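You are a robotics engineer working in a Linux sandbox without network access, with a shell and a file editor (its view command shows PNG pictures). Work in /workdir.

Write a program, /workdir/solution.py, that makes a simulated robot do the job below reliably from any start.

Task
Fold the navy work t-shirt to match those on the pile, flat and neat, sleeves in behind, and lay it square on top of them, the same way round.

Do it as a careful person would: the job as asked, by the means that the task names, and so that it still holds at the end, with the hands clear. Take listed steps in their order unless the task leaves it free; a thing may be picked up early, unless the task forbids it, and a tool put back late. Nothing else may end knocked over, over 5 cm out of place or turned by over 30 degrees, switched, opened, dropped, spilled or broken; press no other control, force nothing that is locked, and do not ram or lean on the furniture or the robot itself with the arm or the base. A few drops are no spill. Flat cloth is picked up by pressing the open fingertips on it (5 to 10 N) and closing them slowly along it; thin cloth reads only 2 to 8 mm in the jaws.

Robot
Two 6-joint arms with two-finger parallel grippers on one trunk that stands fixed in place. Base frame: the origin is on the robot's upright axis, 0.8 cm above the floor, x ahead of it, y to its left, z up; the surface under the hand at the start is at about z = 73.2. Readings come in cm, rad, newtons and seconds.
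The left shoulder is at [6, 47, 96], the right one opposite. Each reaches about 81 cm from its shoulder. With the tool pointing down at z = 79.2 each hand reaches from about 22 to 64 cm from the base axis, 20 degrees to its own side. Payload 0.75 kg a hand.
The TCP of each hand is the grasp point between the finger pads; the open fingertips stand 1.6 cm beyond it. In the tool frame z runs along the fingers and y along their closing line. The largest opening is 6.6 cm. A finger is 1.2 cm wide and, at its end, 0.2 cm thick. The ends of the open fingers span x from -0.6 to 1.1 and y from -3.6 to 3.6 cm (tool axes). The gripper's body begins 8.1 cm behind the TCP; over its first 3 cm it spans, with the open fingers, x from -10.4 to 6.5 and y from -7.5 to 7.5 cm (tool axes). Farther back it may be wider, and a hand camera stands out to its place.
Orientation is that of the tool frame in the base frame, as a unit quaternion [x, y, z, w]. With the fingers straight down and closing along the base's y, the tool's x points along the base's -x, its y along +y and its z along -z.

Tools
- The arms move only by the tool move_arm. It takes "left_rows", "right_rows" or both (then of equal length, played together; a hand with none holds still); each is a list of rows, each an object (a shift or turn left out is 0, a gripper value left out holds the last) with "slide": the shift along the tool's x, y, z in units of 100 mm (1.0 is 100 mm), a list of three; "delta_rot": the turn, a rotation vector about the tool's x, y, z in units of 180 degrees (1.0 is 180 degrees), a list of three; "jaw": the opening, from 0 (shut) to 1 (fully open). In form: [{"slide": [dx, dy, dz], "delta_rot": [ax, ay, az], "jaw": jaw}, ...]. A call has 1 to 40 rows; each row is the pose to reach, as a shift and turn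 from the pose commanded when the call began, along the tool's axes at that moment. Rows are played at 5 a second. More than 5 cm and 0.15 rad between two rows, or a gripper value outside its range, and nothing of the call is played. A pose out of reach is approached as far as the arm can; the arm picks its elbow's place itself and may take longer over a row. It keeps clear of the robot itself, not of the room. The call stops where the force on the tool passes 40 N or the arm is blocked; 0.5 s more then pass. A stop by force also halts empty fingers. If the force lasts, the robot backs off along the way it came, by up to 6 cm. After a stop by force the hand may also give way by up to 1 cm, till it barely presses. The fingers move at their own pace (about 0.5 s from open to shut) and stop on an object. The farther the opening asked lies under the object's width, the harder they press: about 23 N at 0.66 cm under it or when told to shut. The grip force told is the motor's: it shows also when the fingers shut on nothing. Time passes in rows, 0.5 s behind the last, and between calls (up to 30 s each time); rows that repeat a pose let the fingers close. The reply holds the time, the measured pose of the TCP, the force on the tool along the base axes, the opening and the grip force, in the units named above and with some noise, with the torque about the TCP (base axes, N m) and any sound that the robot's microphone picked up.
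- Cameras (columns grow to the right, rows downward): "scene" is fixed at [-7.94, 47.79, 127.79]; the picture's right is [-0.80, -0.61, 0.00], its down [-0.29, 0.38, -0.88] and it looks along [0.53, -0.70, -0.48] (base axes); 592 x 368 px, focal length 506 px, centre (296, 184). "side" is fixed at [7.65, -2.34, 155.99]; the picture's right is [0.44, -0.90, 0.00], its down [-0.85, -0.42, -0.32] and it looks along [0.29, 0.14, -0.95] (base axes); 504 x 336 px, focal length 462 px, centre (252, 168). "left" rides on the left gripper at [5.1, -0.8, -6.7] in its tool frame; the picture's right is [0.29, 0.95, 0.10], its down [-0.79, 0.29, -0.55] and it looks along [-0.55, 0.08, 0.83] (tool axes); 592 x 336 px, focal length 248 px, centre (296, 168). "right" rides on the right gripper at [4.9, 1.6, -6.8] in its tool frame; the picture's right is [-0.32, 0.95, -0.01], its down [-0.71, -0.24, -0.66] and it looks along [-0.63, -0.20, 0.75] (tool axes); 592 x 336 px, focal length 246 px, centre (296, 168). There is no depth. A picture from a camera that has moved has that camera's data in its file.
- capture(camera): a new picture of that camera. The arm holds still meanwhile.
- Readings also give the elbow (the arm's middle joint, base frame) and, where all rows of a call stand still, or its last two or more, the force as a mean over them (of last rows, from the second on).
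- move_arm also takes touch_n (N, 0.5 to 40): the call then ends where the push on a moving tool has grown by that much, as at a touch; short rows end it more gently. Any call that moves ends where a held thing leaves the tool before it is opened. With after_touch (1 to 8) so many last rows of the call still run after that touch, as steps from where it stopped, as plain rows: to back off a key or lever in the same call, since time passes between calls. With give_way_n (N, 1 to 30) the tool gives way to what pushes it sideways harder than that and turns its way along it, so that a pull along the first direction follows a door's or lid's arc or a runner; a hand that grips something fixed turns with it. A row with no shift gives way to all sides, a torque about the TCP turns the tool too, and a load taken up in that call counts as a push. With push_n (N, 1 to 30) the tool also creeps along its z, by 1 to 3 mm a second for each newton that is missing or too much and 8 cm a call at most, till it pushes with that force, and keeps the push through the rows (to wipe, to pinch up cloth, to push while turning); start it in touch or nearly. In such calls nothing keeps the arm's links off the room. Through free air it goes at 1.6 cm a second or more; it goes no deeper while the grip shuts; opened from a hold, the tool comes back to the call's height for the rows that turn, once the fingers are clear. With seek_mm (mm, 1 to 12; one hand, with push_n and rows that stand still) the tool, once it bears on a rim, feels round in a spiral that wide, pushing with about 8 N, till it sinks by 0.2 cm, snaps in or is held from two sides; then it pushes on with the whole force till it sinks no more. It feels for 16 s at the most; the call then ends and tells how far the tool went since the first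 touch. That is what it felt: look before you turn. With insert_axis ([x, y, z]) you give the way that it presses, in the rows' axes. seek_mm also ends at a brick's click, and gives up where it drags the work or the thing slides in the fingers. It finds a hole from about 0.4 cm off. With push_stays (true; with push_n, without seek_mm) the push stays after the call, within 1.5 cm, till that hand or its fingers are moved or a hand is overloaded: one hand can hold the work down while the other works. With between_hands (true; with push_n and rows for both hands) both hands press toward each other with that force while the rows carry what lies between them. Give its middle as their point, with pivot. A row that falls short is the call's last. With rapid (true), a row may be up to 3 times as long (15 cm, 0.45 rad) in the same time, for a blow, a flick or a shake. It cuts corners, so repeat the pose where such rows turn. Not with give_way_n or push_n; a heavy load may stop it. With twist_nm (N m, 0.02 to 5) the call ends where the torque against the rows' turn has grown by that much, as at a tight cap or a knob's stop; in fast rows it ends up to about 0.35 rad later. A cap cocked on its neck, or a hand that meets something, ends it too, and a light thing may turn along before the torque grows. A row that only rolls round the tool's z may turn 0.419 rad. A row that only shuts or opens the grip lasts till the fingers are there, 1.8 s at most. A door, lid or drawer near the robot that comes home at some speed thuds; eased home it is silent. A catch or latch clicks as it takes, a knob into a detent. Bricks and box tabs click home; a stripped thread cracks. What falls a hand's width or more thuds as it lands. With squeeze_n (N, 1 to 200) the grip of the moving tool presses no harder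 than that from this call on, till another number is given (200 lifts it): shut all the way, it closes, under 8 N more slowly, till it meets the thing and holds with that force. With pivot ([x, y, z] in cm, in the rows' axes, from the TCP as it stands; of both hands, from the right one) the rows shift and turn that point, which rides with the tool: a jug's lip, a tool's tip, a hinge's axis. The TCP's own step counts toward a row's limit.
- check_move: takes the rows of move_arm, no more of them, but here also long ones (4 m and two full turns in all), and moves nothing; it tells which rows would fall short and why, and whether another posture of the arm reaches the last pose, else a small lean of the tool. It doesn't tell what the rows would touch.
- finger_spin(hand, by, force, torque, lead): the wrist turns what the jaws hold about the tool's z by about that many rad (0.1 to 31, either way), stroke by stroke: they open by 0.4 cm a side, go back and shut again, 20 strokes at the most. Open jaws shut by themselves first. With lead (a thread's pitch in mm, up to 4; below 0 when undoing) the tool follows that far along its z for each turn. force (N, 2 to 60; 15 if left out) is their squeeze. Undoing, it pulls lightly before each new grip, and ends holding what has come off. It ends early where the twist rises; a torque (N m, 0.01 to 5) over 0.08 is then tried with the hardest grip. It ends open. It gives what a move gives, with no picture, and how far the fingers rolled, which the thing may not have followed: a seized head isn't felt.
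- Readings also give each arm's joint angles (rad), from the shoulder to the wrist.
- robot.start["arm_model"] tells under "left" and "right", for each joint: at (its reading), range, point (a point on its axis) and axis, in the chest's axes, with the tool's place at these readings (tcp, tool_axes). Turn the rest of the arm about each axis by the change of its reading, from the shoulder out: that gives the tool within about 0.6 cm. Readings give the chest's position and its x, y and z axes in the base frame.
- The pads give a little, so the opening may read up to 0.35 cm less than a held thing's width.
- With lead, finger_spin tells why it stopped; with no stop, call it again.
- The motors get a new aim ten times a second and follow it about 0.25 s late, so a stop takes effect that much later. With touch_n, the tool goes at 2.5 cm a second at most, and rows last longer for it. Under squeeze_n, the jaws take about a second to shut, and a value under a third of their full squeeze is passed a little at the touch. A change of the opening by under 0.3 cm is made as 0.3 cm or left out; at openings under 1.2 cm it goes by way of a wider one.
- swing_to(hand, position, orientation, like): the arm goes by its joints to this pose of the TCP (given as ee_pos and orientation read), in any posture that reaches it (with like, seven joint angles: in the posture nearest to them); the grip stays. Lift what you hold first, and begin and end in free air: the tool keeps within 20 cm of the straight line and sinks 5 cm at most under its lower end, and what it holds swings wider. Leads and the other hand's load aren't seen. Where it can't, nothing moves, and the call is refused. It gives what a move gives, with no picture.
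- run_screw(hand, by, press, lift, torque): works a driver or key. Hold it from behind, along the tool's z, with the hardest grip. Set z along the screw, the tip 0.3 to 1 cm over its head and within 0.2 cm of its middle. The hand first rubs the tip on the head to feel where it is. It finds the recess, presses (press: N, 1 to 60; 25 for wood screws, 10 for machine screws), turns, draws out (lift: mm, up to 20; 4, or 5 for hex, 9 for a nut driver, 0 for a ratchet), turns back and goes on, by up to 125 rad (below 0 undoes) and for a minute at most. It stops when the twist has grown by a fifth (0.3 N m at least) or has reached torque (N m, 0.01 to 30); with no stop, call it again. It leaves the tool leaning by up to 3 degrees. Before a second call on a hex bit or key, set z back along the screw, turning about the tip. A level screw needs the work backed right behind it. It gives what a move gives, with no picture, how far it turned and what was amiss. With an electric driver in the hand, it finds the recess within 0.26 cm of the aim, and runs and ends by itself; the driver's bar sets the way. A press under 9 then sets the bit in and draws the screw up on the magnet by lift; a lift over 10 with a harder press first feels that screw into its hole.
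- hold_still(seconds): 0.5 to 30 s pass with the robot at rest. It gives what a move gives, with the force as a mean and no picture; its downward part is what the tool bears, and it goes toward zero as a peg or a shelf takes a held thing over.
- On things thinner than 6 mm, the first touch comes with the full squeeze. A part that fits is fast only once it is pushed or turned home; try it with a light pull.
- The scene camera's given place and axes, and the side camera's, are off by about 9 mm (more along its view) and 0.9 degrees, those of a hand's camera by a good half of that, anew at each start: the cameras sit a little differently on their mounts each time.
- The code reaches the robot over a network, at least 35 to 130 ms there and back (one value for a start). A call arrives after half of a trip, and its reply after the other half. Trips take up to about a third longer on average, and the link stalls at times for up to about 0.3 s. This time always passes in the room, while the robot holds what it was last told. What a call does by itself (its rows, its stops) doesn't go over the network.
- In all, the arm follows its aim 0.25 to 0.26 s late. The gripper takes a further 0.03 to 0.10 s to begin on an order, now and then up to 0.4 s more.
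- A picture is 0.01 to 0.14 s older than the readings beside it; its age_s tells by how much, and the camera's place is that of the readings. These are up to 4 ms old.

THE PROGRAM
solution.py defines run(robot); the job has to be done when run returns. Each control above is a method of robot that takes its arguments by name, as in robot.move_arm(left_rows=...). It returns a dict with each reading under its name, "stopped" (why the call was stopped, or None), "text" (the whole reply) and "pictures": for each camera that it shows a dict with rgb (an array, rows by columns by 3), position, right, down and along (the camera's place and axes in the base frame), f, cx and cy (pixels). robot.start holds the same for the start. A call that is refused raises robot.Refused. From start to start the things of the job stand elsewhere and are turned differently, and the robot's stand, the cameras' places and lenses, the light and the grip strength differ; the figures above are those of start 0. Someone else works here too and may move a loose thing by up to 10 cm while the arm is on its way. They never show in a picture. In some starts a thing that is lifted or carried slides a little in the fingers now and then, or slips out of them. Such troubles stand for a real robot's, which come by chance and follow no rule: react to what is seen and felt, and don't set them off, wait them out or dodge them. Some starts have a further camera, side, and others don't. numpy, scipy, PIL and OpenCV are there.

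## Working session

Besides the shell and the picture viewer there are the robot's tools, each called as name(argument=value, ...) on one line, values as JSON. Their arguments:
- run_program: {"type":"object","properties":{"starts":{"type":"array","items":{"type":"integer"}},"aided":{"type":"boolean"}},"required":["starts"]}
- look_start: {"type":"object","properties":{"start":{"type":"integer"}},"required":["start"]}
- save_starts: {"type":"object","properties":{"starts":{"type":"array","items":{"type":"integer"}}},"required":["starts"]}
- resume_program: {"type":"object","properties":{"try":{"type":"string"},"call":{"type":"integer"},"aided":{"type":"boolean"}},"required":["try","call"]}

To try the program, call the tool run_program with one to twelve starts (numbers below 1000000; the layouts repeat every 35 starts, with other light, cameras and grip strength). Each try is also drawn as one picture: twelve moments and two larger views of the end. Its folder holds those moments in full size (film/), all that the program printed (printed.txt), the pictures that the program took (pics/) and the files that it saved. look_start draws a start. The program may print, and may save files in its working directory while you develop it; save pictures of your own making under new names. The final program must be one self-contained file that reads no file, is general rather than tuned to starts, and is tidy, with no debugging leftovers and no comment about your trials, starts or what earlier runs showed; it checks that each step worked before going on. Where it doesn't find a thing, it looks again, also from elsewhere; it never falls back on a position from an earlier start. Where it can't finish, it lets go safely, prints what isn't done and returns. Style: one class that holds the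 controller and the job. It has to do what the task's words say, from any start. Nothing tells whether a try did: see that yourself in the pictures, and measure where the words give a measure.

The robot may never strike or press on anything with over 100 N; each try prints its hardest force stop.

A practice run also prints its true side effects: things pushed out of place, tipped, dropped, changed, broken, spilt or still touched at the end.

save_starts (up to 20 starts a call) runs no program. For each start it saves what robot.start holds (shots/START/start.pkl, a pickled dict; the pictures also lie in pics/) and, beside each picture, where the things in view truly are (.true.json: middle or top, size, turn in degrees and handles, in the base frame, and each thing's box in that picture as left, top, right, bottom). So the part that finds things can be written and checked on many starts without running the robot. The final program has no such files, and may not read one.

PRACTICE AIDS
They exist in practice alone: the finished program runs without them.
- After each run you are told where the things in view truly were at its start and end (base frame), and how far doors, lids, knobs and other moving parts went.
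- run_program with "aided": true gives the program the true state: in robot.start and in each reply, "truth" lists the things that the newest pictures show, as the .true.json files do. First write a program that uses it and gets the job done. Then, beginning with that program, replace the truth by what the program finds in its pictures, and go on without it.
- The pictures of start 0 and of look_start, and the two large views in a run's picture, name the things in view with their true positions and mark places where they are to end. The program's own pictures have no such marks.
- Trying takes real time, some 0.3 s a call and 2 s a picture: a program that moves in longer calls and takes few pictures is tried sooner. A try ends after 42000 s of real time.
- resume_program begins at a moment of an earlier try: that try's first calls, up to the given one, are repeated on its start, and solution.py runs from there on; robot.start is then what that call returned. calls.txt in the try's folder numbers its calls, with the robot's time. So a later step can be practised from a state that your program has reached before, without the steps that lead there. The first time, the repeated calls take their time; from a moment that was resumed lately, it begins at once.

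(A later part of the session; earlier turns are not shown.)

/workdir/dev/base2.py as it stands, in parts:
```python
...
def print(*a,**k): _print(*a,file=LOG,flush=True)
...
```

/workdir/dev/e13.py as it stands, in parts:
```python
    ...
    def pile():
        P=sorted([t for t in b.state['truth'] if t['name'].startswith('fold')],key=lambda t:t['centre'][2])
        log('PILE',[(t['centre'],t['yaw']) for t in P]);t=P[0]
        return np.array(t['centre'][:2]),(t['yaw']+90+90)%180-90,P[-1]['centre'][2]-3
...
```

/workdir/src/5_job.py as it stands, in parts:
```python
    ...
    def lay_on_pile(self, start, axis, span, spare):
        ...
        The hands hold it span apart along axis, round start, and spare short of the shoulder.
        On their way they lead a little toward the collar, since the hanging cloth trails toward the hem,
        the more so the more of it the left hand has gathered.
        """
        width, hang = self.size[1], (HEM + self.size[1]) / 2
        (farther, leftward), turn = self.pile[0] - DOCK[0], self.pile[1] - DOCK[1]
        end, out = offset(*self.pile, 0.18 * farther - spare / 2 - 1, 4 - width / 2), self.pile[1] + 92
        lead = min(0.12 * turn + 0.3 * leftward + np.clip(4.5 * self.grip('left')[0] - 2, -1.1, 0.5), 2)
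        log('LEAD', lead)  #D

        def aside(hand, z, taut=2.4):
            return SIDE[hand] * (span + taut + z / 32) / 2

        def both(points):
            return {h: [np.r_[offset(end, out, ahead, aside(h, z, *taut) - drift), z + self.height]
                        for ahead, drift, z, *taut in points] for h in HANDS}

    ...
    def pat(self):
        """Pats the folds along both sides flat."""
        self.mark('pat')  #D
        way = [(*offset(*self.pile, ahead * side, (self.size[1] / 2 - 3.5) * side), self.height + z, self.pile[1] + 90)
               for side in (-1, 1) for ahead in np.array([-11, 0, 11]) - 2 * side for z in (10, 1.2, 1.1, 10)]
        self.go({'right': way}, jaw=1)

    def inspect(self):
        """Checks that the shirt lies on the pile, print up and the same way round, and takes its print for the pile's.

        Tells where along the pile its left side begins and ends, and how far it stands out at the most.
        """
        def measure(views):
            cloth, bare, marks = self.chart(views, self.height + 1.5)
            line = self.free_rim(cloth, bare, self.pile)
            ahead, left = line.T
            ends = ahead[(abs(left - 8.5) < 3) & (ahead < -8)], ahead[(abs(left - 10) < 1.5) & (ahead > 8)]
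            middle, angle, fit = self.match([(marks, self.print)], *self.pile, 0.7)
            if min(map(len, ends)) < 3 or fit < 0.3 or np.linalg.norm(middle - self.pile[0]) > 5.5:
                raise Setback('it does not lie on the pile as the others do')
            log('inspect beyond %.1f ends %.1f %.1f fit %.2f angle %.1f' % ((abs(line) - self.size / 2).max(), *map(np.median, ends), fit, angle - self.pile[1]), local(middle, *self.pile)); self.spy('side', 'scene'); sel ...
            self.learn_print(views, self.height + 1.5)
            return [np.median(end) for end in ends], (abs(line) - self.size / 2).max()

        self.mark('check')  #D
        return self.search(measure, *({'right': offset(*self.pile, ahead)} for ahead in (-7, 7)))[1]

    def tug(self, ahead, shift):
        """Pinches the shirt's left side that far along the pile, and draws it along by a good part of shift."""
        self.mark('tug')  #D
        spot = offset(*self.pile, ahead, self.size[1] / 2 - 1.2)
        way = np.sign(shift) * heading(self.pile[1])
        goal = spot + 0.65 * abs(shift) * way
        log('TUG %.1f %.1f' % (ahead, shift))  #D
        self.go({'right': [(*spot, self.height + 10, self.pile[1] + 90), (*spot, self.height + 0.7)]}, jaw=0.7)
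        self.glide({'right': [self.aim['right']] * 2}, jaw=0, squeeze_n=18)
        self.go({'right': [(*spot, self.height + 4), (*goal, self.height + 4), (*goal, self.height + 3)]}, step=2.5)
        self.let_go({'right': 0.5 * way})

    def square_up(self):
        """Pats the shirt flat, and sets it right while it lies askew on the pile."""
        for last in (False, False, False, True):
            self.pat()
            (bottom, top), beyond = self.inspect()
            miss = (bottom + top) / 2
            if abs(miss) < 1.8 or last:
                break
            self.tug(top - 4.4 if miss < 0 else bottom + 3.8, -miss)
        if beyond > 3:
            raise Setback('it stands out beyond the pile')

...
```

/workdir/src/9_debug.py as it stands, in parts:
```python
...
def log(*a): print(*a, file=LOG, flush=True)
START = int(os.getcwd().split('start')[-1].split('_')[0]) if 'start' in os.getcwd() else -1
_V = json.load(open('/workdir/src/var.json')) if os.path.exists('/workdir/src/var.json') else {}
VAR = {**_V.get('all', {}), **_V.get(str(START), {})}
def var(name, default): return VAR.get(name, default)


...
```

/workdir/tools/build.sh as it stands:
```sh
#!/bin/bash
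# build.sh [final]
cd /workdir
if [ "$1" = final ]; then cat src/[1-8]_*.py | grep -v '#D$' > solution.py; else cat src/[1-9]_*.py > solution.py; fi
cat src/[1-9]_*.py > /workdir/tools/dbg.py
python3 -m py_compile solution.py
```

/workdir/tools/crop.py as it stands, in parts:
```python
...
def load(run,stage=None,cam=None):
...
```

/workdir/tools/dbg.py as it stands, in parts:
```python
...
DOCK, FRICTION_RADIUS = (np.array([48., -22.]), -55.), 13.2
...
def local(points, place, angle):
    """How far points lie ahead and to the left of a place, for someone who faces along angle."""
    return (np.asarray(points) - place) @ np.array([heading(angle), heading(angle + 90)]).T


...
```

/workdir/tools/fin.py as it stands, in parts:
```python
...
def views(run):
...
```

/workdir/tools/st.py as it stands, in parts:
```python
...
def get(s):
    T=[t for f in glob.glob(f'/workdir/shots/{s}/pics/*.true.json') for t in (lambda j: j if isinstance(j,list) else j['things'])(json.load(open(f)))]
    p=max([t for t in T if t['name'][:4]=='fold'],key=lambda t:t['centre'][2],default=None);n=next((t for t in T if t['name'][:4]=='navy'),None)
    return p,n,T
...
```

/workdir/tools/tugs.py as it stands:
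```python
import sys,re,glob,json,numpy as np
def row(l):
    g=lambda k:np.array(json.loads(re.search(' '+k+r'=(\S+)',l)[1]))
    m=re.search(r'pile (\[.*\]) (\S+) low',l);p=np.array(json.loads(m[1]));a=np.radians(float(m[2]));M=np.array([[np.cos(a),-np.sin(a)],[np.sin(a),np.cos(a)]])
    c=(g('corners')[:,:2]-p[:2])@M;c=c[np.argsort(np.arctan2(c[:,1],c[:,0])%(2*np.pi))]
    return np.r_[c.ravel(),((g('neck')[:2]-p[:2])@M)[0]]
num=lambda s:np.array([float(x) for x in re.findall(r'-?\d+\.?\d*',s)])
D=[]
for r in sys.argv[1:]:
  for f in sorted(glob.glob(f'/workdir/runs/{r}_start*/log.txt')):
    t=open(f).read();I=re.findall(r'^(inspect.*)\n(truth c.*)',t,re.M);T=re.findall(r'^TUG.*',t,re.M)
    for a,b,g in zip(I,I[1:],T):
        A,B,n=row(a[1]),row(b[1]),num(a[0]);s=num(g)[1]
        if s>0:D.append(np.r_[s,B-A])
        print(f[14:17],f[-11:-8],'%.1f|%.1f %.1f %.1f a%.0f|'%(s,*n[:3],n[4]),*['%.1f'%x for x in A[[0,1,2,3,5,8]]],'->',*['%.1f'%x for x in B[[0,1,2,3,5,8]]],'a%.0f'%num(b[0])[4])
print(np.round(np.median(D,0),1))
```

```bash
cd /workdir && cat tools/st.py | head -30; ls -d runs/*start{404,469,474,479,124,14,24} 2>/dev/null; for s in 404 469 474 479; do python3 - <<E
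import json,glob
seen={}
for f in glob.glob('/workdir/shots/$s/pics/*.true.json'):
    d=json.load(open(f))
    for t in (d if isinstance(d,list) else d.get('things',[])):
        seen[json.dumps({k:v for k,v in t.items() if 'box' not in k})]=1
print($s);[print('  ',k[:330]) for k in seen]
E
done
```

```text
# st.py [starts]: pile and shirt poses of saved starts
import sys,glob,json,os,numpy as np
def get(s):
    T=[t for f in glob.glob(f'/workdir/shots/{s}/pics/*.true.json') for t in (lambda j: j if isinstance(j,list) else j['things'])(json.load(open(f)))]
    p=max([t for t in T if t['name'][:4]=='fold'],key=lambda t:t['centre'][2],default=None);n=next((t for t in T if t['name'][:4]=='navy'),None)
    return p,n,T
if __name__=='__main__':
  for s in sys.argv[1:] or sorted(os.listdir('/workdir/shots'),key=int):
    p,n,T=get(s)
    print(s,int(s)%35,p and (p['centre'][:2],p['yaw']+90),n and [c[:2] for c in n['own_corners'][:2]])
runs/003_start24
runs/017_start14
runs/018_start24
runs/029_start124
runs/063_start404
runs/073_start469
runs/075_start474
runs/075_start479
404
   {"name": "navy work t-shirt", "centre": [37.5, 18.7, 75.6], "corners": [[53.9, 14.0, 75.1], [29.5, 43.3, 74.0], [17.0, 24.0, 74.3], [44.3, -1.7, 74.7]], "top_z": 80.6, "own_corners": [[33.6, -0.6, 74.0], [17.0, 24.0, 74.3], [31.9, 42.3, 74.3], [49.1, 3.5, 76.3]], "lies_open": 0.32, "neck": [47.1, 28.5, 74.7]}
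   {"name": "folded work t-shirt", "centre": [69.3, -16.8, 76.8], "size": [28.6, 37.2, 2.0], "yaw": -59.0, "tilt": 0, "foot_top_z": [75.8, 77.8]}
   {"name": "folded work t-shirt", "centre": [70.3, -17.5, 74.8], "size": [28.6, 37.2, 2.0], "yaw": -62.0, "tilt": 0, "foot_top_z": [73.5, 76.0]}
469
   {"name": "navy work t-shirt", "centre": [37.9, -23.6, 76.3], "corners": [[63.5, -18.9, 74.8], [46.0, -4.0, 75.0], [16.8, -27.5, 75.4], [31.1, -39.2, 75.8]], "top_z": 81.4, "own_corners": [[19.4, -17.1, 74.8], [46.0, -4.0, 75.0], [62.1, -21.2, 75.0], [21.3, -33.0, 77.0]], "lies_open": 0.32, "neck": [46.3, -34.4, 75.4]}
   {"name": "folded work t-shirt", "centre": [11.1, -58.8, 77.3], "size": [28.6, 37.2, 2.0], "yaw": -131.0, "tilt": 0, "foot_top_z": [76.3, 78.3]}
   {"name": "folded work t-shirt", "centre": [11.4, -59.0, 75.5], "size": [28.6, 37.2, 2.0], "yaw": -134.0, "tilt": 0, "foot_top_z": [74.2, 76.7]}
474
   {"name": "navy work t-shirt", "centre": [37.5, 18.7, 75.4], "corners": [[53.9, 14.0, 74.9], [29.5, 43.3, 73.8], [17.0, 24.0, 74.1], [44.3, -1.7, 74.5]], "top_z": 80.4, "own_corners": [[33.6, -0.6, 73.8], [17.0, 24.0, 74.1], [31.9, 42.3, 74.1], [49.1, 3.5, 76.1]], "lies_open": 0.32, "neck": [47.1, 28.5, 74.5]}
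   {"name": "folded work t-shirt", "centre": [69.3, -16.8, 76.6], "size": [28.6, 37.2, 2.0], "yaw": -59.0, "tilt": 0, "foot_top_z": [75.6, 77.6]}
   {"name": "folded work t-shirt", "centre": [70.3, -17.5, 74.6], "size": [28.6, 37.2, 2.0], "yaw": -62.0, "tilt": 0, "foot_top_z": [73.3, 75.8]}
479
   {"name": "navy work t-shirt", "centre": [38.7, -30.6, 76.4], "corners": [[63.8, -23.8, 74.8], [45.1, -10.4, 75.1], [18.0, -36.3, 75.5], [33.2, -46.7, 75.9]], "top_z": 81.5, "own_corners": [[19.7, -25.6, 74.8], [45.1, -10.4, 75.1], [62.6, -26.2, 75.1], [22.9, -41.3, 77.1]], "lies_open": 0.32, "neck": [48.0, -40.6, 75.5]}
   {"name": "folded work t-shirt", "centre": [1.0, -66.8, 77.4], "size": [28.6, 37.2, 2.0], "yaw": -143.0, "tilt": 0, "foot_top_z": [76.4, 78.4]}
   {"name": "folded work t-shirt", "centre": [0.5, -67.8, 75.6], "size": [28.6, 37.2, 2.0], "yaw": -145.0, "tilt": 0, "foot_top_z": [74.3, 76.8]}
```

```bash
cd /workdir && cat > view/true82.txt <<'E'
496 -1.1 -0.3 17.5 1.4
497 -1.6 -0.2 17.4 0
498 -0.8 -0.3 18.0 -0.5
499 -2.0 0.5 16.7 0.5
500 -2.2 0.4 17.5 0.3
501 -1.7 -0.1 16.8 0.6
502 -0.4 -0.2 18.3 -0.4
503 -1.6 0.4 16.9 0.9
504 -3.2 0.1 15.5 0.1
505 -1.1 0.3 17.9 -1
506 -0.6 -0.7 17.7 0
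507 -1.6 -0.3 17.1 0
508 -1.4 -0.1 18.3 0.1
509 -1.3 -0.2 17.9 0.5
510 0.2 0.1 19.3 -0.5
511 -1.6 0.2 17.6 1.2
512 -1.8 -0.1 17.2 1
513 -2 -0.2 17 0.7
514 -0.6 -0.1 18.1 1.5
515 -0.1 -0.3 18.8 -0.1
516 -0.6 0.4 18.3 -0.1
517 -0.4 -0.3 17.6 0.6
518 -2.5 -0.1 16.4 2.2
519 -2.8 0.2 16.6 0
E
cat > tools/fin3.py <<'E'
import sys
sys.path.insert(0,'/workdir/tools')
from finsh import *
from multiprocessing import Pool
O=pickle.load(open('/workdir/view/fin2.pkl','rb'));T={int(r[0]):r[1:] for r in np.loadtxt('/workdir/view/true82.txt')}
def one(r):
    J,V=views(r);P=J.print
    return P[:,0].mean(),np.percentile(P[:,0],3),np.percentile(P[:,0],97),len(P)
if __name__=='__main__':
  with Pool(4) as P:R=P.map(one,list(O))
  X=[]
  for (r,o),p in zip(O.items(),R):
    o['P']=p;t=T[int(r[-3:])];l=local([o['sh'],o['w0']],*o['pose'])
    X.append([p[0],o['size'][0],l[0,0]-p[0],l[1,0]-p[0],o['L'],o['edge'],*(o['dock'][0]-DOCK[0]),o['dock'][1]-DOCK[1],t[0],t[2]])
    print(r[-3:],' '.join('%5.1f'%x for x in [*p,*X[-1][1:]]))
  pickle.dump(O,open('/workdir/view/fin2.pkl','wb'))
  X=np.array(X);print('Px size sh w0 L edge dx dy da');print(np.round(X.std(0),2));print(np.round(np.corrcoef(X.T)[-2:],2))
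E
python3 tools/fin3.py
```

```text
496  -3.8  -8.0   2.5 315.0  34.8  13.5 -15.0  28.6  22.4  -1.1  -1.4   6.8  -1.1  17.5
497  -3.7  -7.9   2.5 275.0  36.2  12.8 -15.8  28.7  19.3  -2.4   0.2   1.9  -1.6  17.4
498  -3.5  -7.7   2.7 258.0  36.4  13.7 -14.0  27.6  19.8  -2.1   0.2   3.7  -0.8  18.0
499  -3.2  -7.6   2.6 246.0  34.7  13.4 -15.4  28.8  18.2   1.2   1.5   8.4  -2.0  16.7
500  -3.7  -7.8   2.3 264.0  36.4  13.4 -14.9  28.3  17.6   2.0   0.3   6.7  -2.2  17.5
501  -3.5  -7.6   2.3 256.0  35.1  13.9 -13.3  27.2  16.6  -3.2   0.4   3.3  -1.7  16.8
502  -4.0  -8.0   2.2 312.0  35.1  12.2 -16.0  28.5  21.7   1.8   1.7   8.4  -0.4  18.3
503  -3.5  -7.7   2.5 270.0  36.1  13.0 -14.3  27.6  26.7  -1.8  -0.2   0.1  -1.6  16.9
504  -3.2  -7.4   2.8 256.0  34.5  13.0 -13.8  26.8  17.8  -1.2  -1.5   2.5  -3.2  15.5
505  -3.1  -7.4   3.0 237.0  36.0  12.0 -16.2  28.2  20.4  -2.2   0.3   2.0  -1.1  17.9
506  -3.7  -7.9   2.2 262.0  36.1  13.7 -12.8  26.4  17.2   0.9  -2.5   6.7  -0.6  17.7
507  -3.7  -8.1   2.4 298.0  35.8  12.9 -15.1  28.1  22.9  -3.4   0.6   2.6  -1.6  17.1
508  -3.7  -8.0   2.4 286.0  35.6  12.6 -14.1  26.8  19.6  -1.8   0.2   2.1  -1.4  18.3
509  -3.4  -7.7   2.7 280.0  36.3  11.9 -15.3  27.3  20.2  -2.9   0.4   1.9  -1.3  17.9
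510  -4.0  -8.3   2.6 291.0  36.5  13.9 -14.3  28.3  24.7  -2.9  -0.5   2.5   0.2  19.3
511  -3.7  -8.0   2.6 244.0  36.2  13.6 -14.9  28.5  17.0  -1.8   0.4  -3.3  -1.6  17.6
512  -3.5  -7.6   2.3 235.0  35.9  12.8 -14.7  27.5  20.4  -2.9   0.3   2.0  -1.8  17.2
513  -3.4  -7.6   2.7 258.0  36.7  14.8 -13.7  28.5  25.6  -3.1  -0.5   1.6  -2.0  17.0
514  -3.6  -8.0   2.5 281.0  36.3  13.8 -15.1  28.8  22.9  -2.5  -1.2   3.3  -0.6  18.1
515  -3.5  -7.7   2.3 213.0  36.1  13.4 -14.5  27.9  18.3  -1.3   1.8   2.1  -0.1  18.8
516  -3.7  -7.9   2.1 238.0  36.3  13.5 -14.4  28.0  17.8   0.8   0.5   4.8  -0.6  18.3
517  -3.5  -7.9   2.5 241.0  36.3  14.8 -14.0  28.8  26.6  -1.8  -0.3   1.9  -0.4  17.6
518  -3.8  -8.0   2.2 248.0  36.2  14.6 -14.1  28.8  27.5  -0.8  -0.2  -0.7  -2.5  16.4
519  -3.8  -8.0   2.4 275.0  36.0  13.1 -15.4  28.6  19.0  -2.4   0.2   2.0  -2.8  16.6
Px size sh w0 L edge dx dy da
[0.23 0.59 0.76 0.83 0.7  3.29 1.6  0.96 2.71 0.84 0.81]
[[-0.28  0.31  0.05  0.01  0.04  0.13  0.04  0.07  0.21  1.    0.89]
 [-0.38  0.44 -0.11 -0.15  0.05 -0.    0.04  0.2   0.13  0.89  1.  ]]
```

```bash
cd /workdir && cat src/9_debug.py | head -40; cat tools/rep.sh; python3 - <<'E'
p='src/5_job.py';s=open(p).read()
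s=s.replace("""        Tells where along the pile its left side begins and ends, and how far it stands out at the most.
""","""        Tells where along the pile its left side begins and ends, how its print is turned, and how far it stands out.
""")
s=s.replace("return [np.median(end) for end in ends], (abs(line) - self.size / 2).max()","return *map(np.median, ends), angle - self.pile[1], (abs(line) - self.size / 2).max()")
s=s.replace("""            (bottom, top), beyond = self.inspect()
            miss = (bottom + top) / 2
            if abs(miss) < 1.8 or last:
""","""            bottom, top, turn, beyond = self.inspect()
            miss = (bottom + top) / 2 - 10 * np.radians(turn)
            if abs(miss) < 1.8 or last:
""")
s=s.replace("0.65 * abs(shift)","0.55 * abs(shift)")
s=s.replace("        log('LEAD', lead)  #D","        lead += var('bias', 0); log('LEAD', lead)  #D")
open(p,'w').write(s)
import json
json.dump({str(k):{'bias':(-2.2 if k%2 else 2.4)} for k in range(630,642)},open('src/var.json','w'))
E
tools/build.sh
```

```text
import os, pickle, time, traceback, json
np.set_printoptions(precision=2, suppress=True, linewidth=160)
LIVE = '/runs/' in os.getcwd() or 'mock' in os.getcwd()
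LOG = open('log.txt', 'w') if LIVE else None
def log(*a): print(*a, file=LOG, flush=True)
START = int(os.getcwd().split('start')[-1].split('_')[0]) if 'start' in os.getcwd() else -1
_V = json.load(open('/workdir/src/var.json')) if os.path.exists('/workdir/src/var.json') else {}
VAR = {**_V.get('all', {}), **_V.get(str(START), {})}
def var(name, default): return VAR.get(name, default)


class Tap:
    def __init__(s, robot): s.r = robot; s.start = robot.start; s.Refused = robot.Refused; s.n = 0; s.things = {}; s.see(robot.start)
    def see(s, r):
        for t in sorted(r.get('truth') or [], key=lambda t: t.get('centre', [0, 0, 0])[2]): s.things[t['name'][:4]] = t
        low = sorted([t for t in r.get('truth') or [] if t['name'][:4] == 'fold'], key=lambda t: t['centre'][2])
        if len(low) > 1: s.things['low'] = low[0]
    def __getattr__(s, k):
        def f(**kw):
            r = getattr(s.r, k)(**kw); s.n += 1; s.see(r); return r
        return f


class Debug(ShirtFolder):
    def __init__(s, robot):
        s.t0 = time.time(); s.views = []; s.nshow = 0; s.stage = ''; s.im = None; s.out = ''
        super().__init__(Tap(robot))
    def mark(s, name):
        s.stage = name; log(f'=== {name} t={s.state["time_s"]:.1f} real={time.time()-s.t0:.0f} #{s.robot.n}')
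        if var('stop', '') == name: raise KeyboardInterrupt
    def rep(s, what, hands):
        o = f"[{time.time()-s.t0:5.0f} t={s.state['time_s']:.1f} #{s.robot.n}] {s.state['stopped'] or ''}"
        for h in hands:
            o += f" | {h[0]} {(s.tip(h)-s.table*UP).round(1)} e={(-s.lag(h)).round(1)} ln={np.degrees(np.arccos(min(1,-s.aim[h][1][2,2]))):.0f} F={np.round(s.state[h+'_force']).astype(int)} w={s.state[h+'_gripper_width']}/{s.state[h+'_grip_force']:.0f}"
        log(' '.join(o.split()))
    def keep(s, view, cam):
        view.update(cam=cam, n=s.robot.n, stage=s.stage, things=dict(s.robot.things))
        os.makedirs('v', exist_ok=True)
#!/bin/bash
# rep.sh RUN : truth table, key log lines and end views of a debug run
cd /workdir; python3 tools/tru.py $1; A=""
for d in runs/$1_start*; do s=${d##*start}; A="$A $1_$s:return:right"
echo $s $(grep -hE "^(CENTRE|INWARD|span|PINCH sides|inspect|TUG|LEAD|TROUBLE)" $d/log.txt | sed -E "s/([0-9]\.[0-9]{2})[0-9]+/\1/g; s/PINCH sides//; s/[]{}'():[]//g; s/inspect//; s/ axis.*//; s/fit [0-9.]+//; s/INWARD/in/; s/right/r/; s/left/l/"); done
python3 tools/pk.py 4 $A
```

run_program(starts=[630,631,632,633,634,635,636,637,638,639,640,641], aided=true)

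```text
start 630: the program ran to its end; ended at 263 s after 162 calls; force stops 0; side effects: none; picture: runs/086_start630/film.png
truly, at the start (base frame, cm): navy work t-shirt middle [36.8, 7.3, 75.2], its own corners (two of the hem, then the upper outer ends) [[23.5, -7.2, 73.7], [22.0, 22.5, 73.9], [44.1, 30.5, 73.9], [38.9, -11.6, 75.9]], the middle of its top edge [50.0, 10.8, 74.3], 32% lying open; folded work t-shirt middle [47.8, -39.8, 76.4], turned -90.0 degrees; folded work t-shirt middle [48.4, -41.1, 74.4], turned -92.0 degrees
truly, at the end (base frame, cm): navy work t-shirt middle [46.4, -38.0, 78.6], its own corners (two of the hem, then the upper outer ends) [[58.3, -36.9, 77.6], [59.4, -41.1, 77.5], [54.4, -34.8, 78.7], [54.2, -44.0, 78.0]], the middle of its top edge [64.4, -37.6, 77.6], 28% lying open; folded work t-shirt middle [47.2, -38.1, 76.4], turned -89.0 degrees; folded work t-shirt middle [48.5, -39.4, 74.4], turned -91.0 degrees

start 631: the program ran to its end; ended at 250 s after 165 calls; force stops 0; side effects: none; picture: runs/086_start631/film.png
truly, at the start (base frame, cm): navy work t-shirt middle [46.6, 5.2, 74.8], its own corners (two of the hem, then the upper outer ends) [[31.0, -6.8, 73.3], [34.6, 22.6, 73.5], [57.9, 26.7, 73.5], [45.4, -13.8, 75.5]], the middle of its top edge [60.3, 6.3, 73.9], 32% lying open
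truly, at the end (base frame, cm): navy work t-shirt middle [58.3, -40.0, 78.1], its own corners (two of the hem, then the upper outer ends) [[69.3, -33.4, 77.7], [69.9, -42.1, 77.6], [67.2, -37.4, 78.3], [65.5, -44.0, 77.1]], the middle of its top edge [76.9, -37.9, 77.2], 30% lying open; folded work t-shirt middle [60.0, -39.7, 76.0], turned -83.0 degrees; folded work t-shirt middle [60.2, -40.0, 74.0], turned -85.0 degrees

start 632: the program ran to its end; ended at 326 s after 197 calls; force stops 0; side effects: none; picture: runs/086_start632/film.png
truly, at the start (base frame, cm): navy work t-shirt middle [32.5, 6.1, 75.9], its own corners (two of the hem, then the upper outer ends) [[17.5, -6.7, 74.3], [19.6, 22.9, 74.6], [42.6, 28.2, 74.6], [32.2, -13.0, 76.6]], the middle of its top edge [46.0, 7.9, 75.0], 32% lying open; folded work t-shirt middle [44.6, -46.4, 77.1], turned -89.0 degrees; folded work t-shirt middle [45.2, -47.4, 75.1], turned -91.0 degrees
truly, at the end (base frame, cm): navy work t-shirt middle [43.8, -45.7, 79.3], its own corners (two of the hem, then the upper outer ends) [[55.8, -40.4, 79.4], [54.8, -49.8, 79.4], [52.5, -43.3, 78.9], [54.1, -49.4, 78.7]], the middle of its top edge [61.6, -44.7, 78.3], 29% lying open; folded work t-shirt middle [43.6, -45.1, 77.1], turned -87.0 degrees; folded work t-shirt middle [44.8, -45.8, 75.1], turned -90.0 degrees; punch comb middle [39.6, 70.2, 77.8], turned -87.0 degrees; punch comb middle [39.3, 74.9, 77.8], turned -87.0 degrees

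start 633: the program ran to its end; ended at 275 s after 170 calls; force stops 0; side effects: none; picture: runs/086_start633/film.png
truly, at the start (base frame, cm): navy work t-shirt middle [35.2, 6.4, 76.3], its own corners (two of the hem, then the upper outer ends) [[22.8, -8.9, 74.7], [19.6, 20.6, 75.0], [41.2, 29.9, 75.0], [38.4, -12.5, 77.0]], the middle of its top edge [48.3, 10.5, 75.4], 32% lying open; folded work t-shirt middle [49.1, -37.3, 77.5], turned -84.0 degrees; folded work t-shirt middle [49.8, -37.9, 75.5], turned -86.0 degrees
truly, at the end (base frame, cm): navy work t-shirt middle [46.4, -37.5, 79.7], its own corners (two of the hem, then the upper outer ends) [[55.9, -35.5, 79.1], [59.4, -40.9, 78.6], [54.8, -35.6, 79.9], [52.7, -43.1, 78.6]], the middle of its top edge [64.8, -34.3, 78.7], 28% lying open; folded work t-shirt middle [47.9, -36.6, 77.5], turned -82.0 degrees; folded work t-shirt middle [49.3, -37.0, 75.5], turned -85.0 degrees

start 634: the program ran to its end; ended at 254 s after 154 calls; force stops 0; side effects: none; picture: runs/086_start634/film.png
truly, at the start (base frame, cm): navy work t-shirt middle [46.4, 0.4, 76.1], its own corners (two of the hem, then the upper outer ends) [[29.6, -10.0, 74.6], [36.2, 19.0, 74.8], [59.7, 20.6, 74.8], [43.2, -18.4, 76.8]], the middle of its top edge [60.1, 0.1, 75.2], 32% lying open
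truly, at the end (base frame, cm): navy work t-shirt middle [47.2, -47.1, 79.5], its own corners (two of the hem, then the upper outer ends) [[59.3, -44.9, 78.5], [62.1, -49.7, 78.5], [52.7, -42.8, 79.5], [57.3, -50.2, 78.5]], the middle of its top edge [64.9, -43.7, 78.5], 28% lying open; folded work t-shirt middle [48.6, -46.3, 77.3], turned -82.0 degrees; folded work t-shirt middle [49.8, -46.9, 75.3], turned -83.0 degrees

start 635: the program ran to its end; ended at 258 s after 161 calls; force stops 0; side effects: none; picture: runs/086_start635/film.png
truly, at the start (base frame, cm): navy work t-shirt middle [43.7, -2.8, 75.6], its own corners (two of the hem, then the upper outer ends) [[27.9, -14.5, 74.1], [32.0, 14.9, 74.3], [55.3, 18.6, 74.3], [42.2, -21.8, 76.3]], the middle of its top edge [57.4, -1.9, 74.7], 31% lying open; folded work t-shirt middle [52.5, -50.9, 76.8], turned -97.0 degrees; folded work t-shirt middle [52.8, -51.7, 74.8], turned -99.0 degrees
truly, at the end (base frame, cm): navy work t-shirt middle [49.5, -52.5, 78.9], its own corners (two of the hem, then the upper outer ends) [[62.4, -51.8, 78.0], [63.7, -58.4, 78.0], [55.7, -49.9, 78.7], [53.7, -60.7, 77.9]], the middle of its top edge [67.1, -53.1, 78.0], 27% lying open; folded work t-shirt middle [51.3, -52.5, 76.8], turned -99.0 degrees; punch comb middle [48.4, 60.8, 77.4], turned -87.0 degrees; folded work t-shirt middle [52.2, -53.7, 74.8], turned -100.0 degrees; punch comb middle [48.2, 65.6, 77.5], turned -87.0 degrees; punch comb middle [47.9, 70.3, 77.5], turned -87.0 degrees

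start 636: the program ran to its end; ended at 284 s after 173 calls; force stops 0; side effects: none; picture: runs/086_start636/film.png
truly, at the start (base frame, cm): navy work t-shirt middle [44.9, 1.3, 75.8], its own corners (two of the hem, then the upper outer ends) [[29.5, -11.0, 74.2], [32.6, 18.5, 74.5], [55.7, 23.0, 74.5], [44.0, -17.8, 76.5]], the middle of its top edge [58.5, 2.6, 74.9], 32% lying open; folded work t-shirt middle [49.2, -40.7, 77.0], turned -77.0 degrees; folded work t-shirt middle [49.7, -41.0, 75.0], turned -80.0 degrees
truly, at the end (base frame, cm): navy work t-shirt middle [47.4, -39.2, 79.1], its own corners (two of the hem, then the upper outer ends) [[59.7, -28.3, 78.3], [58.4, -40.1, 78.4], [52.0, -34.8, 79.1], [58.7, -39.8, 78.1]], the middle of its top edge [65.6, -36.0, 78.2], 30% lying open; folded work t-shirt middle [48.3, -38.9, 77.0], turned -78.0 degrees; folded work t-shirt middle [48.5, -39.8, 75.0], turned -78.0 degrees

start 637: the program ran to its end; ended at 243 s after 156 calls; force stops 0; side effects: none; picture: runs/086_start637/film.png
truly, at the start (base frame, cm): navy work t-shirt middle [35.0, -2.2, 74.7], its own corners (two of the hem, then the upper outer ends) [[19.8, -14.7, 73.2], [22.4, 14.9, 73.4], [45.5, 19.7, 73.4], [34.4, -21.2, 75.4]], the middle of its top edge [48.6, -0.6, 73.8], 32% lying open
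truly, at the end (base frame, cm): navy work t-shirt middle [43.2, -50.5, 78.0], its own corners (two of the hem, then the upper outer ends) [[53.9, -47.9, 77.9], [55.6, -56.3, 77.1], [50.0, -48.2, 78.5], [51.6, -55.4, 77.0]], the middle of its top edge [62.0, -49.3, 77.1], 30% lying open; folded work t-shirt middle [44.6, -51.5, 75.9], turned -89.0 degrees; folded work t-shirt middle [45.0, -51.6, 73.9], turned -91.0 degrees

start 638: the program ran to its end; ended at 236 s after 155 calls; force stops 0; side effects: none; picture: runs/086_start638/film.png
truly, at the start (base frame, cm): navy work t-shirt middle [42.5, -7.3, 75.8], its own corners (two of the hem, then the upper outer ends) [[26.3, -18.4, 74.2], [31.5, 10.8, 74.5], [54.9, 13.5, 74.5], [40.2, -26.3, 76.5]], the middle of its top edge [56.2, -7.0, 74.9], 32% lying open
truly, at the end (base frame, cm): navy work t-shirt middle [49.9, -48.7, 79.2], its own corners (two of the hem, then the upper outer ends) [[61.6, -43.9, 78.1], [62.2, -49.6, 78.1], [55.3, -43.8, 80.4], [58.6, -50.3, 78.4]], the middle of its top edge [68.3, -46.5, 78.1], 29% lying open; folded work t-shirt middle [50.5, -48.2, 77.0], turned -81.0 degrees; folded work t-shirt middle [51.6, -49.1, 74.9], turned -81.0 degrees

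start 639: the program ran to its end; ended at 236 s after 159 calls; force stops 0; side effects: none; picture: runs/086_start639/film.png
truly, at the start (base frame, cm): navy work t-shirt middle [41.7, 12.8, 75.1], its own corners (two of the hem, then the upper outer ends) [[34.5, -5.5, 73.5], [22.4, 21.6, 73.8], [40.2, 37.0, 73.8], [50.4, -4.1, 75.8]], the middle of its top edge [52.8, 20.8, 74.2], 32% lying open; folded work t-shirt middle [52.0, -32.7, 76.3], turned -82.0 degrees; folded work t-shirt middle [52.5, -33.0, 74.2], turned -84.0 degrees
truly, at the end (base frame, cm): navy work t-shirt middle [50.4, -35.0, 78.5], its own corners (two of the hem, then the upper outer ends) [[61.2, -33.4, 78.2], [62.3, -37.0, 78.1], [57.5, -32.2, 78.6], [58.6, -39.4, 77.3]], the middle of its top edge [68.8, -30.4, 77.4], 28% lying open; folded work t-shirt middle [52.7, -34.6, 76.3], turned -82.0 degrees; folded work t-shirt middle [53.6, -35.2, 74.2], turned -86.0 degrees

start 640: the program ran to its end; ended at 279 s after 172 calls; force stops 0; side effects: none; picture: runs/086_start640/film.png
truly, at the start (base frame, cm): navy work t-shirt middle [38.0, 1.1, 76.0], its own corners (two of the hem, then the upper outer ends) [[20.6, -8.1, 74.4], [29.1, 20.3, 74.7], [52.7, 20.4, 74.7], [33.6, -17.5, 76.7]], the middle of its top edge [51.6, -0.2, 75.1], 31% lying open; folded work t-shirt middle [43.3, -44.3, 77.2], turned -94.0 degrees; folded work t-shirt middle [43.7, -45.5, 75.1], turned -96.0 degrees
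truly, at the end (base frame, cm): navy work t-shirt middle [42.6, -43.1, 79.3], its own corners (two of the hem, then the upper outer ends) [[54.5, -40.9, 79.6], [53.9, -47.4, 79.4], [50.0, -40.8, 80.4], [54.4, -46.7, 79.0]], the middle of its top edge [60.5, -44.9, 78.3], 28% lying open; folded work t-shirt middle [42.9, -43.3, 77.2], turned -91.0 degrees; folded work t-shirt middle [43.4, -44.3, 75.1], turned -94.0 degrees

start 641: the program ran to its end; ended at 239 s after 166 calls; force stops 0; side effects: none; picture: runs/086_start641/film.png
truly, at the start (base frame, cm): navy work t-shirt middle [52.1, 7.8, 76.1], its own corners (two of the hem, then the upper outer ends) [[40.1, -7.8, 74.6], [36.1, 21.6, 74.8], [57.6, 31.4, 74.8], [55.8, -10.9, 76.8]], the middle of its top edge [65.1, 12.3, 75.2], 32% lying open
truly, at the end (base frame, cm): navy work t-shirt middle [59.1, -36.6, 79.5], its own corners (two of the hem, then the upper outer ends) [[71.8, -32.5, 78.7], [70.1, -38.9, 78.5], [65.9, -33.9, 79.5], [66.7, -42.7, 78.4]], the middle of its top edge [77.8, -36.9, 78.5], 28% lying open; folded work t-shirt middle [61.4, -36.0, 77.3], turned -93.0 degrees; folded work t-shirt middle [62.5, -37.0, 75.3], turned -93.0 degrees
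```

```bash
cd /workdir; python3 tools/tugs.py 086; tools/rep.sh 086 | cut -c1-330; cat tools/pk.py
```

```text
086 632 -2.4|1.8 -16.5 18.8 a-7| 18.8 13.5 -15.9 11.5 -12.4 18.3 -> 17.0 15.0 -16.0 11.1 -12.0 17.8 a4
086 635 2.0|1.6 -19.2 15.8 a2| 13.3 15.1 -18.9 12.2 -13.7 15.4 -> 13.9 14.4 -18.0 12.9 -13.5 15.5 a-2
086 636 -2.5|2.2 -15.6 18.9 a-5| 16.6 15.2 -15.9 12.7 -14.2 17.7 -> 15.2 16.4 -16.0 12.0 -13.9 17.5 a2
086 640 -2.5|1.2 -16.7 18.8 a-8| 19.8 11.5 -15.3 12.6 -12.1 18.1 -> 17.6 13.8 -14.9 12.5 -12.4 17.7 a3
[ 2.   0.6 -0.7  0.9  0.7 -0.1  0.2  0.2 -0.3  0.1]
 630  16.9  12.5 -17.1  12.7 -17.6 -12.1  14.7 -14.0  17.2   0.2  -0.8   0.1   4.4  11.1   1.0  12.1  -3.2
 631  15.6  14.0 -18.0  13.0 -18.3 -12.7  15.0 -15.6  17.0  -0.3  -1.7  -0.1   4.5  10.0   5.1   9.5  -3.6
 632  17.1  14.8 -16.2  10.7 -17.7 -12.3  15.3 -15.1  18.0  -0.5   0.2  -0.6   4.4  12.4   4.1  10.9  -5.3
 633  16.3  13.4 -18.5  12.3 -17.2 -12.5  15.2 -14.7  17.1  -0.1  -1.6  -0.7   4.7   8.1  -0.0  10.8  -5.9
 634  15.1  14.2 -18.8   9.8 -16.8 -14.4  14.3 -14.4  16.5   0.3  -1.5  -0.6   4.8  10.8  -0.1  12.9  -5.2
 635  13.9  14.5 -17.9  12.5 -16.6 -13.8  14.8 -13.9  15.7   1.9  -1.8  -0.3   4.5  10.9   2.4  13.2  -3.9
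 636  15.1  16.3 -16.2  11.6 -17.8 -13.9  15.8 -14.1  17.5  -0.8  -0.9  -0.1   4.6  13.4   8.0   9.6  -3.3
 637  15.2  15.9 -18.6  13.9 -17.3 -12.0  15.4 -13.7  17.4   1.9  -1.4   1.0   4.4   9.4   3.4  10.9  -5.0
 638  16.0  13.8 -16.7  11.8 -17.4 -13.3  15.3 -13.5  17.8  -1.1  -0.7  -0.4   5.1  11.6   2.5  11.3  -3.2
 639  13.3  15.0 -19.4  11.2 -17.4 -13.7  15.0 -12.9  16.5   1.9  -2.3  -0.1   4.8   8.6   0.0   9.2  -3.7
 640  17.5  14.6 -15.0  12.4 -16.6 -12.3  15.4 -14.2  17.6  -1.3  -0.3   0.2   4.8  11.6   2.6  11.1  -3.9
 641  14.7  14.5 -18.8  11.1 -16.9 -14.2  13.6 -14.5  16.4  -0.0  -2.3  -0.7   5.4  10.2   4.0   8.8  -2.4
      topL        botL        botR        topR        neck        centre      top   hemR        hemL
 med  15.4  14.5 -17.9  12.0 -17.3 -13.0  15.1 -14.2  17.1  -0.1  -1.4  -0.2   4.6  10.8   2.6  10.9  -3.8
 std   1.2   1.0   1.3   1.1   0.5   0.8   0.6   0.7   0.6   1.1   0.7   0.5   0.3   1.5   2.3   1.3   1.0
630 CENTRE 0.11 in 0.02 0.72 span 27.99 28.62 0 r 0.62, 21.5 0 l 0.35, 26.0 LEAD 2.81 beyond 1.1 ends -16.8 18.2 angle -3.3 1.41 2.13
631 CENTRE -0.18 in -0.35 0.24 span 29.06 28.96 0 r 0.54, 32.7 0 l 0.32, 33.1 LEAD -0.39 beyond 1.3 ends -18.8 16.7 angle 0.4 1.67 1.28
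632 CENTRE -0.14 in -0. 0.15 span 28.80 28.82 0 r 0.58, 32.9 0 l 0.35, 32.6 LEAD 2.73 beyond 1.8 ends -16.5 18.8 angle -7.0 3.04 0.51 TUG -12.7 -2.4 beyond 1.6 ends -16.4 17.9 angle 3.7 -0.85 0.46
633 CENTRE 0.01 in -0.25 -0.45 span 28.60 29.21 0 r 0.58, 29.0 0 l 0.38, 28.8 LEAD -1.70 beyond 1.7 ends -19.3 17.7 angle -3.6 1.54 1.22
634 CENTRE 0.03 in -0.04 0.43 span 28.31 28.80 0 r 0.55, 32.8 0 l 0.38, 33.4 LEAD 2.54 beyond 1.9 ends -19.1 16.8 angle -1.3 -0.13 1.12
635 CENTRE 0.02 in -0.03 0.54 span 25.74 26.37 0 r 0.57, 33.0 0 l 0.37, 33.1 LEAD -2.25 beyond 1.6 ends -19.2 15.8 angle 1.9 -0.13 1.66 TUG 11.4 2.0 beyond 0.8 ends -18.4 15.7 angle -2.1 0.33 -0.06
636 CENTRE 0.03 in 0.56 -0.03 span 28.18 28.42 0 r 0.62, 28.9 0 l 0.42, 33.0 LEAD 1.99 beyond 2.2 ends -15.6 18.9 angle -4.8 2.13 0.33 TUG -11.8 -2.5 beyond 1.9 ends -15.9 17.5 angle 2.5 -0.39 0.31
637 CENTRE -0.62 in 0.02 0.1 span 28.01 28.29 0 r 0.56, 32.9 0 l 0.39, 33.2 LEAD -1.82 beyond 2.0 ends -18.8 17.5 angle -1.4 2. 2.7
638 CENTRE 1.21 in -0.09 0.51 span 26.89 27.43 0 r 0.54, 32.4 0 l 0.54, 32.6 LEAD 2.98 beyond 0.5 ends -16.8 17.1 angle -3.7 1.7 0.08
639 CENTRE 0.07 in 0.45 -0.4 span 29.02 29.68 0 r 0.57, 33.1 0 l 0.34, 33.2 LEAD -2.17 beyond 1.7 ends -19.0 17.6 angle 1.3 1.4 2.13
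640 CENTRE 0.01 in -0.31 0.52 span 28.51 28.51 0 r 0.52, 33.1 0 l 0.41, 33.0 LEAD 2.97 beyond 1.2 ends -16.7 18.8 angle -8.2 3.45 1.02 TUG -12.9 -2.5 beyond 1.9 ends -16.5 17.4 angle 2.9 -0.9 0.19
641 CENTRE 0.39 in 0.03 0.43 span 28.93 29.49 0 r 0.68, 19.3 0 l 0.4, 22.0 LEAD -2.00 beyond 1.3 ends -19.0 16.8 angle 2.3 0.83 1.38
# pk.py cols RUN:STAGE:CAM[:index] ... : packet seen from above in the true pile's frame, with the pile's true box
import sys,cv2,numpy as np
sys.path.insert(0,'/workdir/tools')
from crop import load,grid
from scipy.spatial.transform import Rotation
def view(v,c,yaw,z,res=7,H=25):
    me=v['me'];ch=v['levers']@me['errors'];ax=Rotation.from_rotvec(ch[:3]).apply([v['right'],v['down'],v['along']])
    K=np.array([[v['f'],0,v['cx']],[0,v['f'],v['cy']],[0,0,1]]);a=np.radians(yaw)
    u=np.array([np.cos(a),np.sin(a),0]);w=np.array([-np.sin(a),np.cos(a),0])
    P=np.c_[-w/res,-u/res,np.r_[c[:2],z]+H*(u+w)-v['position']-ch[3:]]
    im=cv2.warpPerspective(v['rgb'],K@ax@P,(2*H*res,2*H*res),flags=cv2.INTER_CUBIC|cv2.WARP_INVERSE_MAP)
    im=np.uint8(np.clip(im[...,::-1]*(330/np.percentile(v['rgb'].reshape(-1,3),90,axis=0)[::-1]),0,255)).copy()
    cv2.rectangle(im,(int((H-14.3)*res),int((H-18.6)*res)),(int((H+14.3)*res),int((H+18.6)*res)),(0,0,255),1)
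    return im
if __name__=='__main__':
    ims=[]
    for s in sys.argv[2:]:
        r,st,c,*i=s.split(':');V=load(r.replace('_','_start',1),st,[c])
        if not V:continue
        v=V[int(i[0]) if i else -1];p=v['things']['fold']
        im=view(v,np.array(p['centre']),p['yaw']+90,p['centre'][2]+2.2);cv2.putText(im,r+' '+c,(2,12),0,0.45,(0,0,255),1);ims.append(im)
    grid(ims,int(sys.argv[1]))
```

View /workdir/view/a.png

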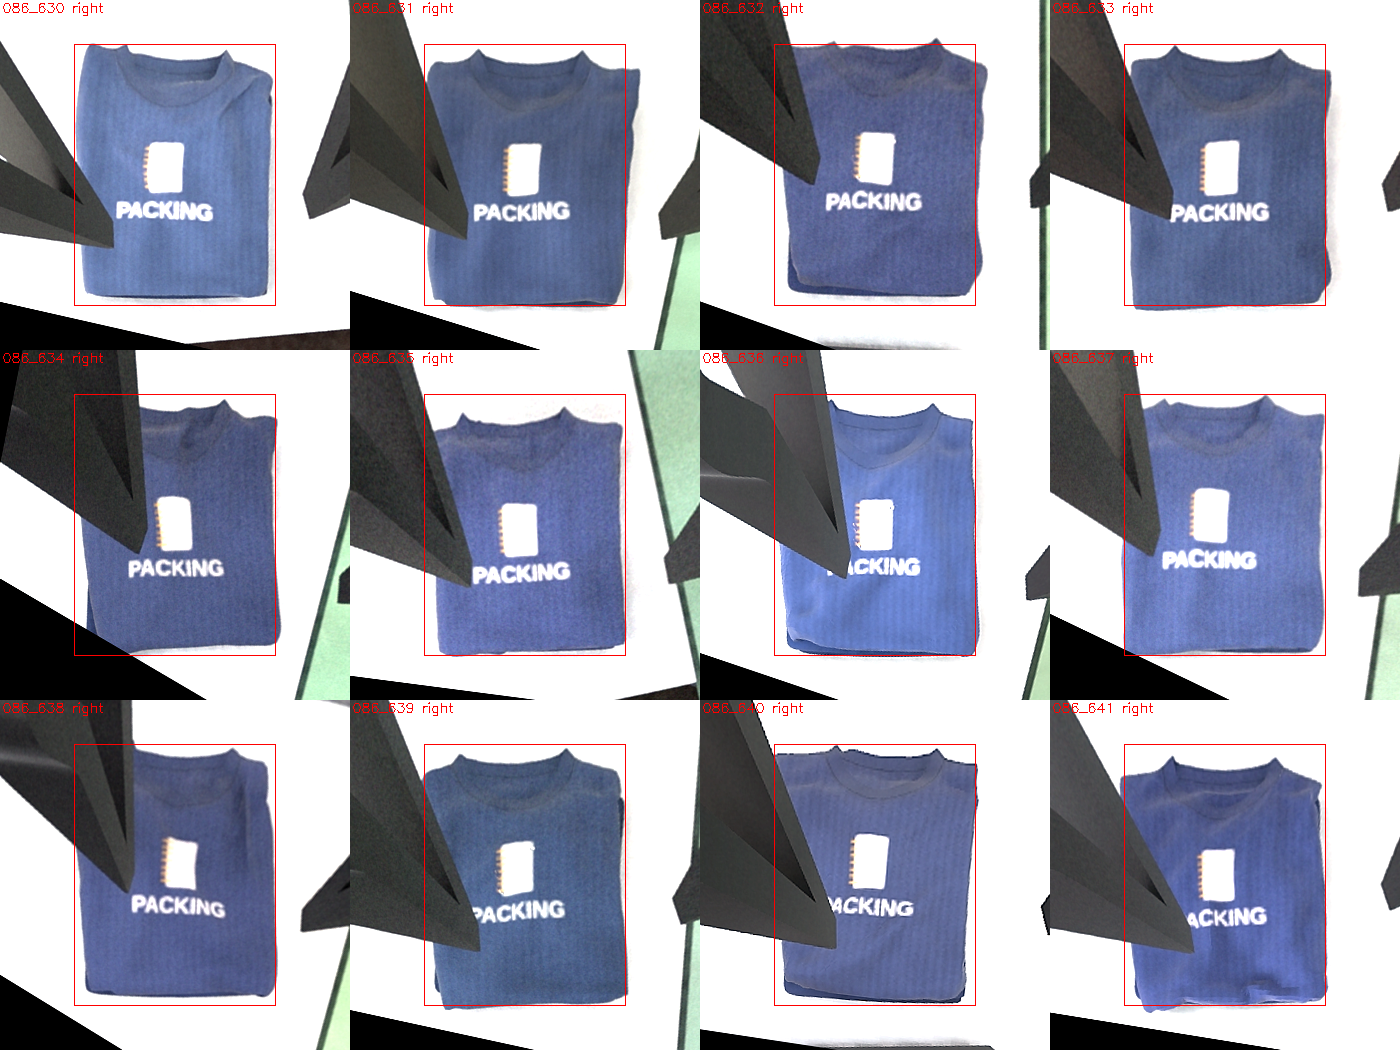

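```bash
cd /workdir && echo '{}' > src/var.json && python3 - <<'E'
p='src/5_job.py';s=open(p).read()
s=s.replace("""        Tells where along the pile its left side begins and ends, how its print is turned, and how far it stands out.
""","""        Tells where along the pile its left side begins and ends, how its print is turned against the one last taken,
        and how far it stands out at the most.
""")
s=s.replace("""        for last in (False, False, False, True):
            self.pat()
            bottom, top, turn, beyond = self.inspect()
            miss = (bottom + top) / 2 - 10 * np.radians(turn)
""","""        skew = 0.
        for last in (False, False, False, True):
            self.pat()
            bottom, top, turn, beyond = self.inspect()
            skew += turn
            miss = (bottom + top) / 2 - 10 * np.radians(skew)
""")
open(p,'w').write(s)
E
tools/build.sh final && grep -c '#D' solution.py; awk 'length>120' solution.py; diff old/final_082.py solution.py; cp solution.py old/final_087.py; cp -r src old/src_087; sed -n '/def inspect/,/def stand_back/p' solution.py
```

```text
0
976c976,977
<         Tells where along the pile its left side begins and ends, and how far it stands out at the most.
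---
>         Tells where along the pile its left side begins and ends, how its print is turned against the one last taken,
>         and how far it stands out at the most.
987c988
<             return [np.median(end) for end in ends], (abs(line) - self.size / 2).max()
---
>             return *map(np.median, ends), angle - self.pile[1], (abs(line) - self.size / 2).max()
995c996
<         goal = spot + 0.65 * abs(shift) * way
---
>         goal = spot + 0.55 * abs(shift) * way
1002a1004
>         skew = 0.
1005,1006c1007,1009
<             (bottom, top), beyond = self.inspect()
<             miss = (bottom + top) / 2
---
>             bottom, top, turn, beyond = self.inspect()
>             skew += turn
>             miss = (bottom + top) / 2 - 10 * np.radians(skew)
    def inspect(self):
        """Checks that the shirt lies on the pile, print up and the same way round, and takes its print for the pile's.

        Tells where along the pile its left side begins and ends, how its print is turned against the one last taken,
        and how far it stands out at the most.
        """
        def measure(views):
            cloth, bare, marks = self.chart(views, self.height + 1.5)
            line = self.free_rim(cloth, bare, self.pile)
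            ahead, left = line.T
            ends = ahead[(abs(left - 8.5) < 3) & (ahead < -8)], ahead[(abs(left - 10) < 1.5) & (ahead > 8)]
            middle, angle, fit = self.match([(marks, self.print)], *self.pile, 0.7)
            if min(map(len, ends)) < 3 or fit < 0.3 or np.linalg.norm(middle - self.pile[0]) > 5.5:
                raise Setback('it does not lie on the pile as the others do')
            self.learn_print(views, self.height + 1.5)
            return *map(np.median, ends), angle - self.pile[1], (abs(line) - self.size / 2).max()

        return self.search(measure, *({'right': offset(*self.pile, ahead)} for ahead in (-7, 7)))[1]

    def tug(self, ahead, shift):
        """Pinches the shirt's left side that far along the pile, and draws it along by a good part of shift."""
        spot = offset(*self.pile, ahead, self.size[1] / 2 - 1.2)
        way = np.sign(shift) * heading(self.pile[1])
        goal = spot + 0.55 * abs(shift) * way
        self.go({'right': [(*spot, self.height + 10, self.pile[1] + 90), (*spot, self.height + 0.7)]}, jaw=0.7)
        self.glide({'right': [self.aim['right']] * 2}, jaw=0, squeeze_n=18)
        self.go({'right': [(*spot, self.height + 4), (*goal, self.height + 4), (*goal, self.height + 3)]}, step=2.5)
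        self.let_go({'right': 0.5 * way})

    def square_up(self):
        """Pats the shirt flat, and sets it right while it lies askew on the pile."""
        skew = 0.
        for last in (False, False, False, True):
            self.pat()
            bottom, top, turn, beyond = self.inspect()
            skew += turn
            miss = (bottom + top) / 2 - 10 * np.radians(skew)
            if abs(miss) < 1.8 or last:
                break
            self.tug(top - 4.4 if miss < 0 else bottom + 3.8, -miss)
        if beyond > 3:
            raise Setback('it stands out beyond the pile')

    def stand_back(self, hands=HANDS):
```

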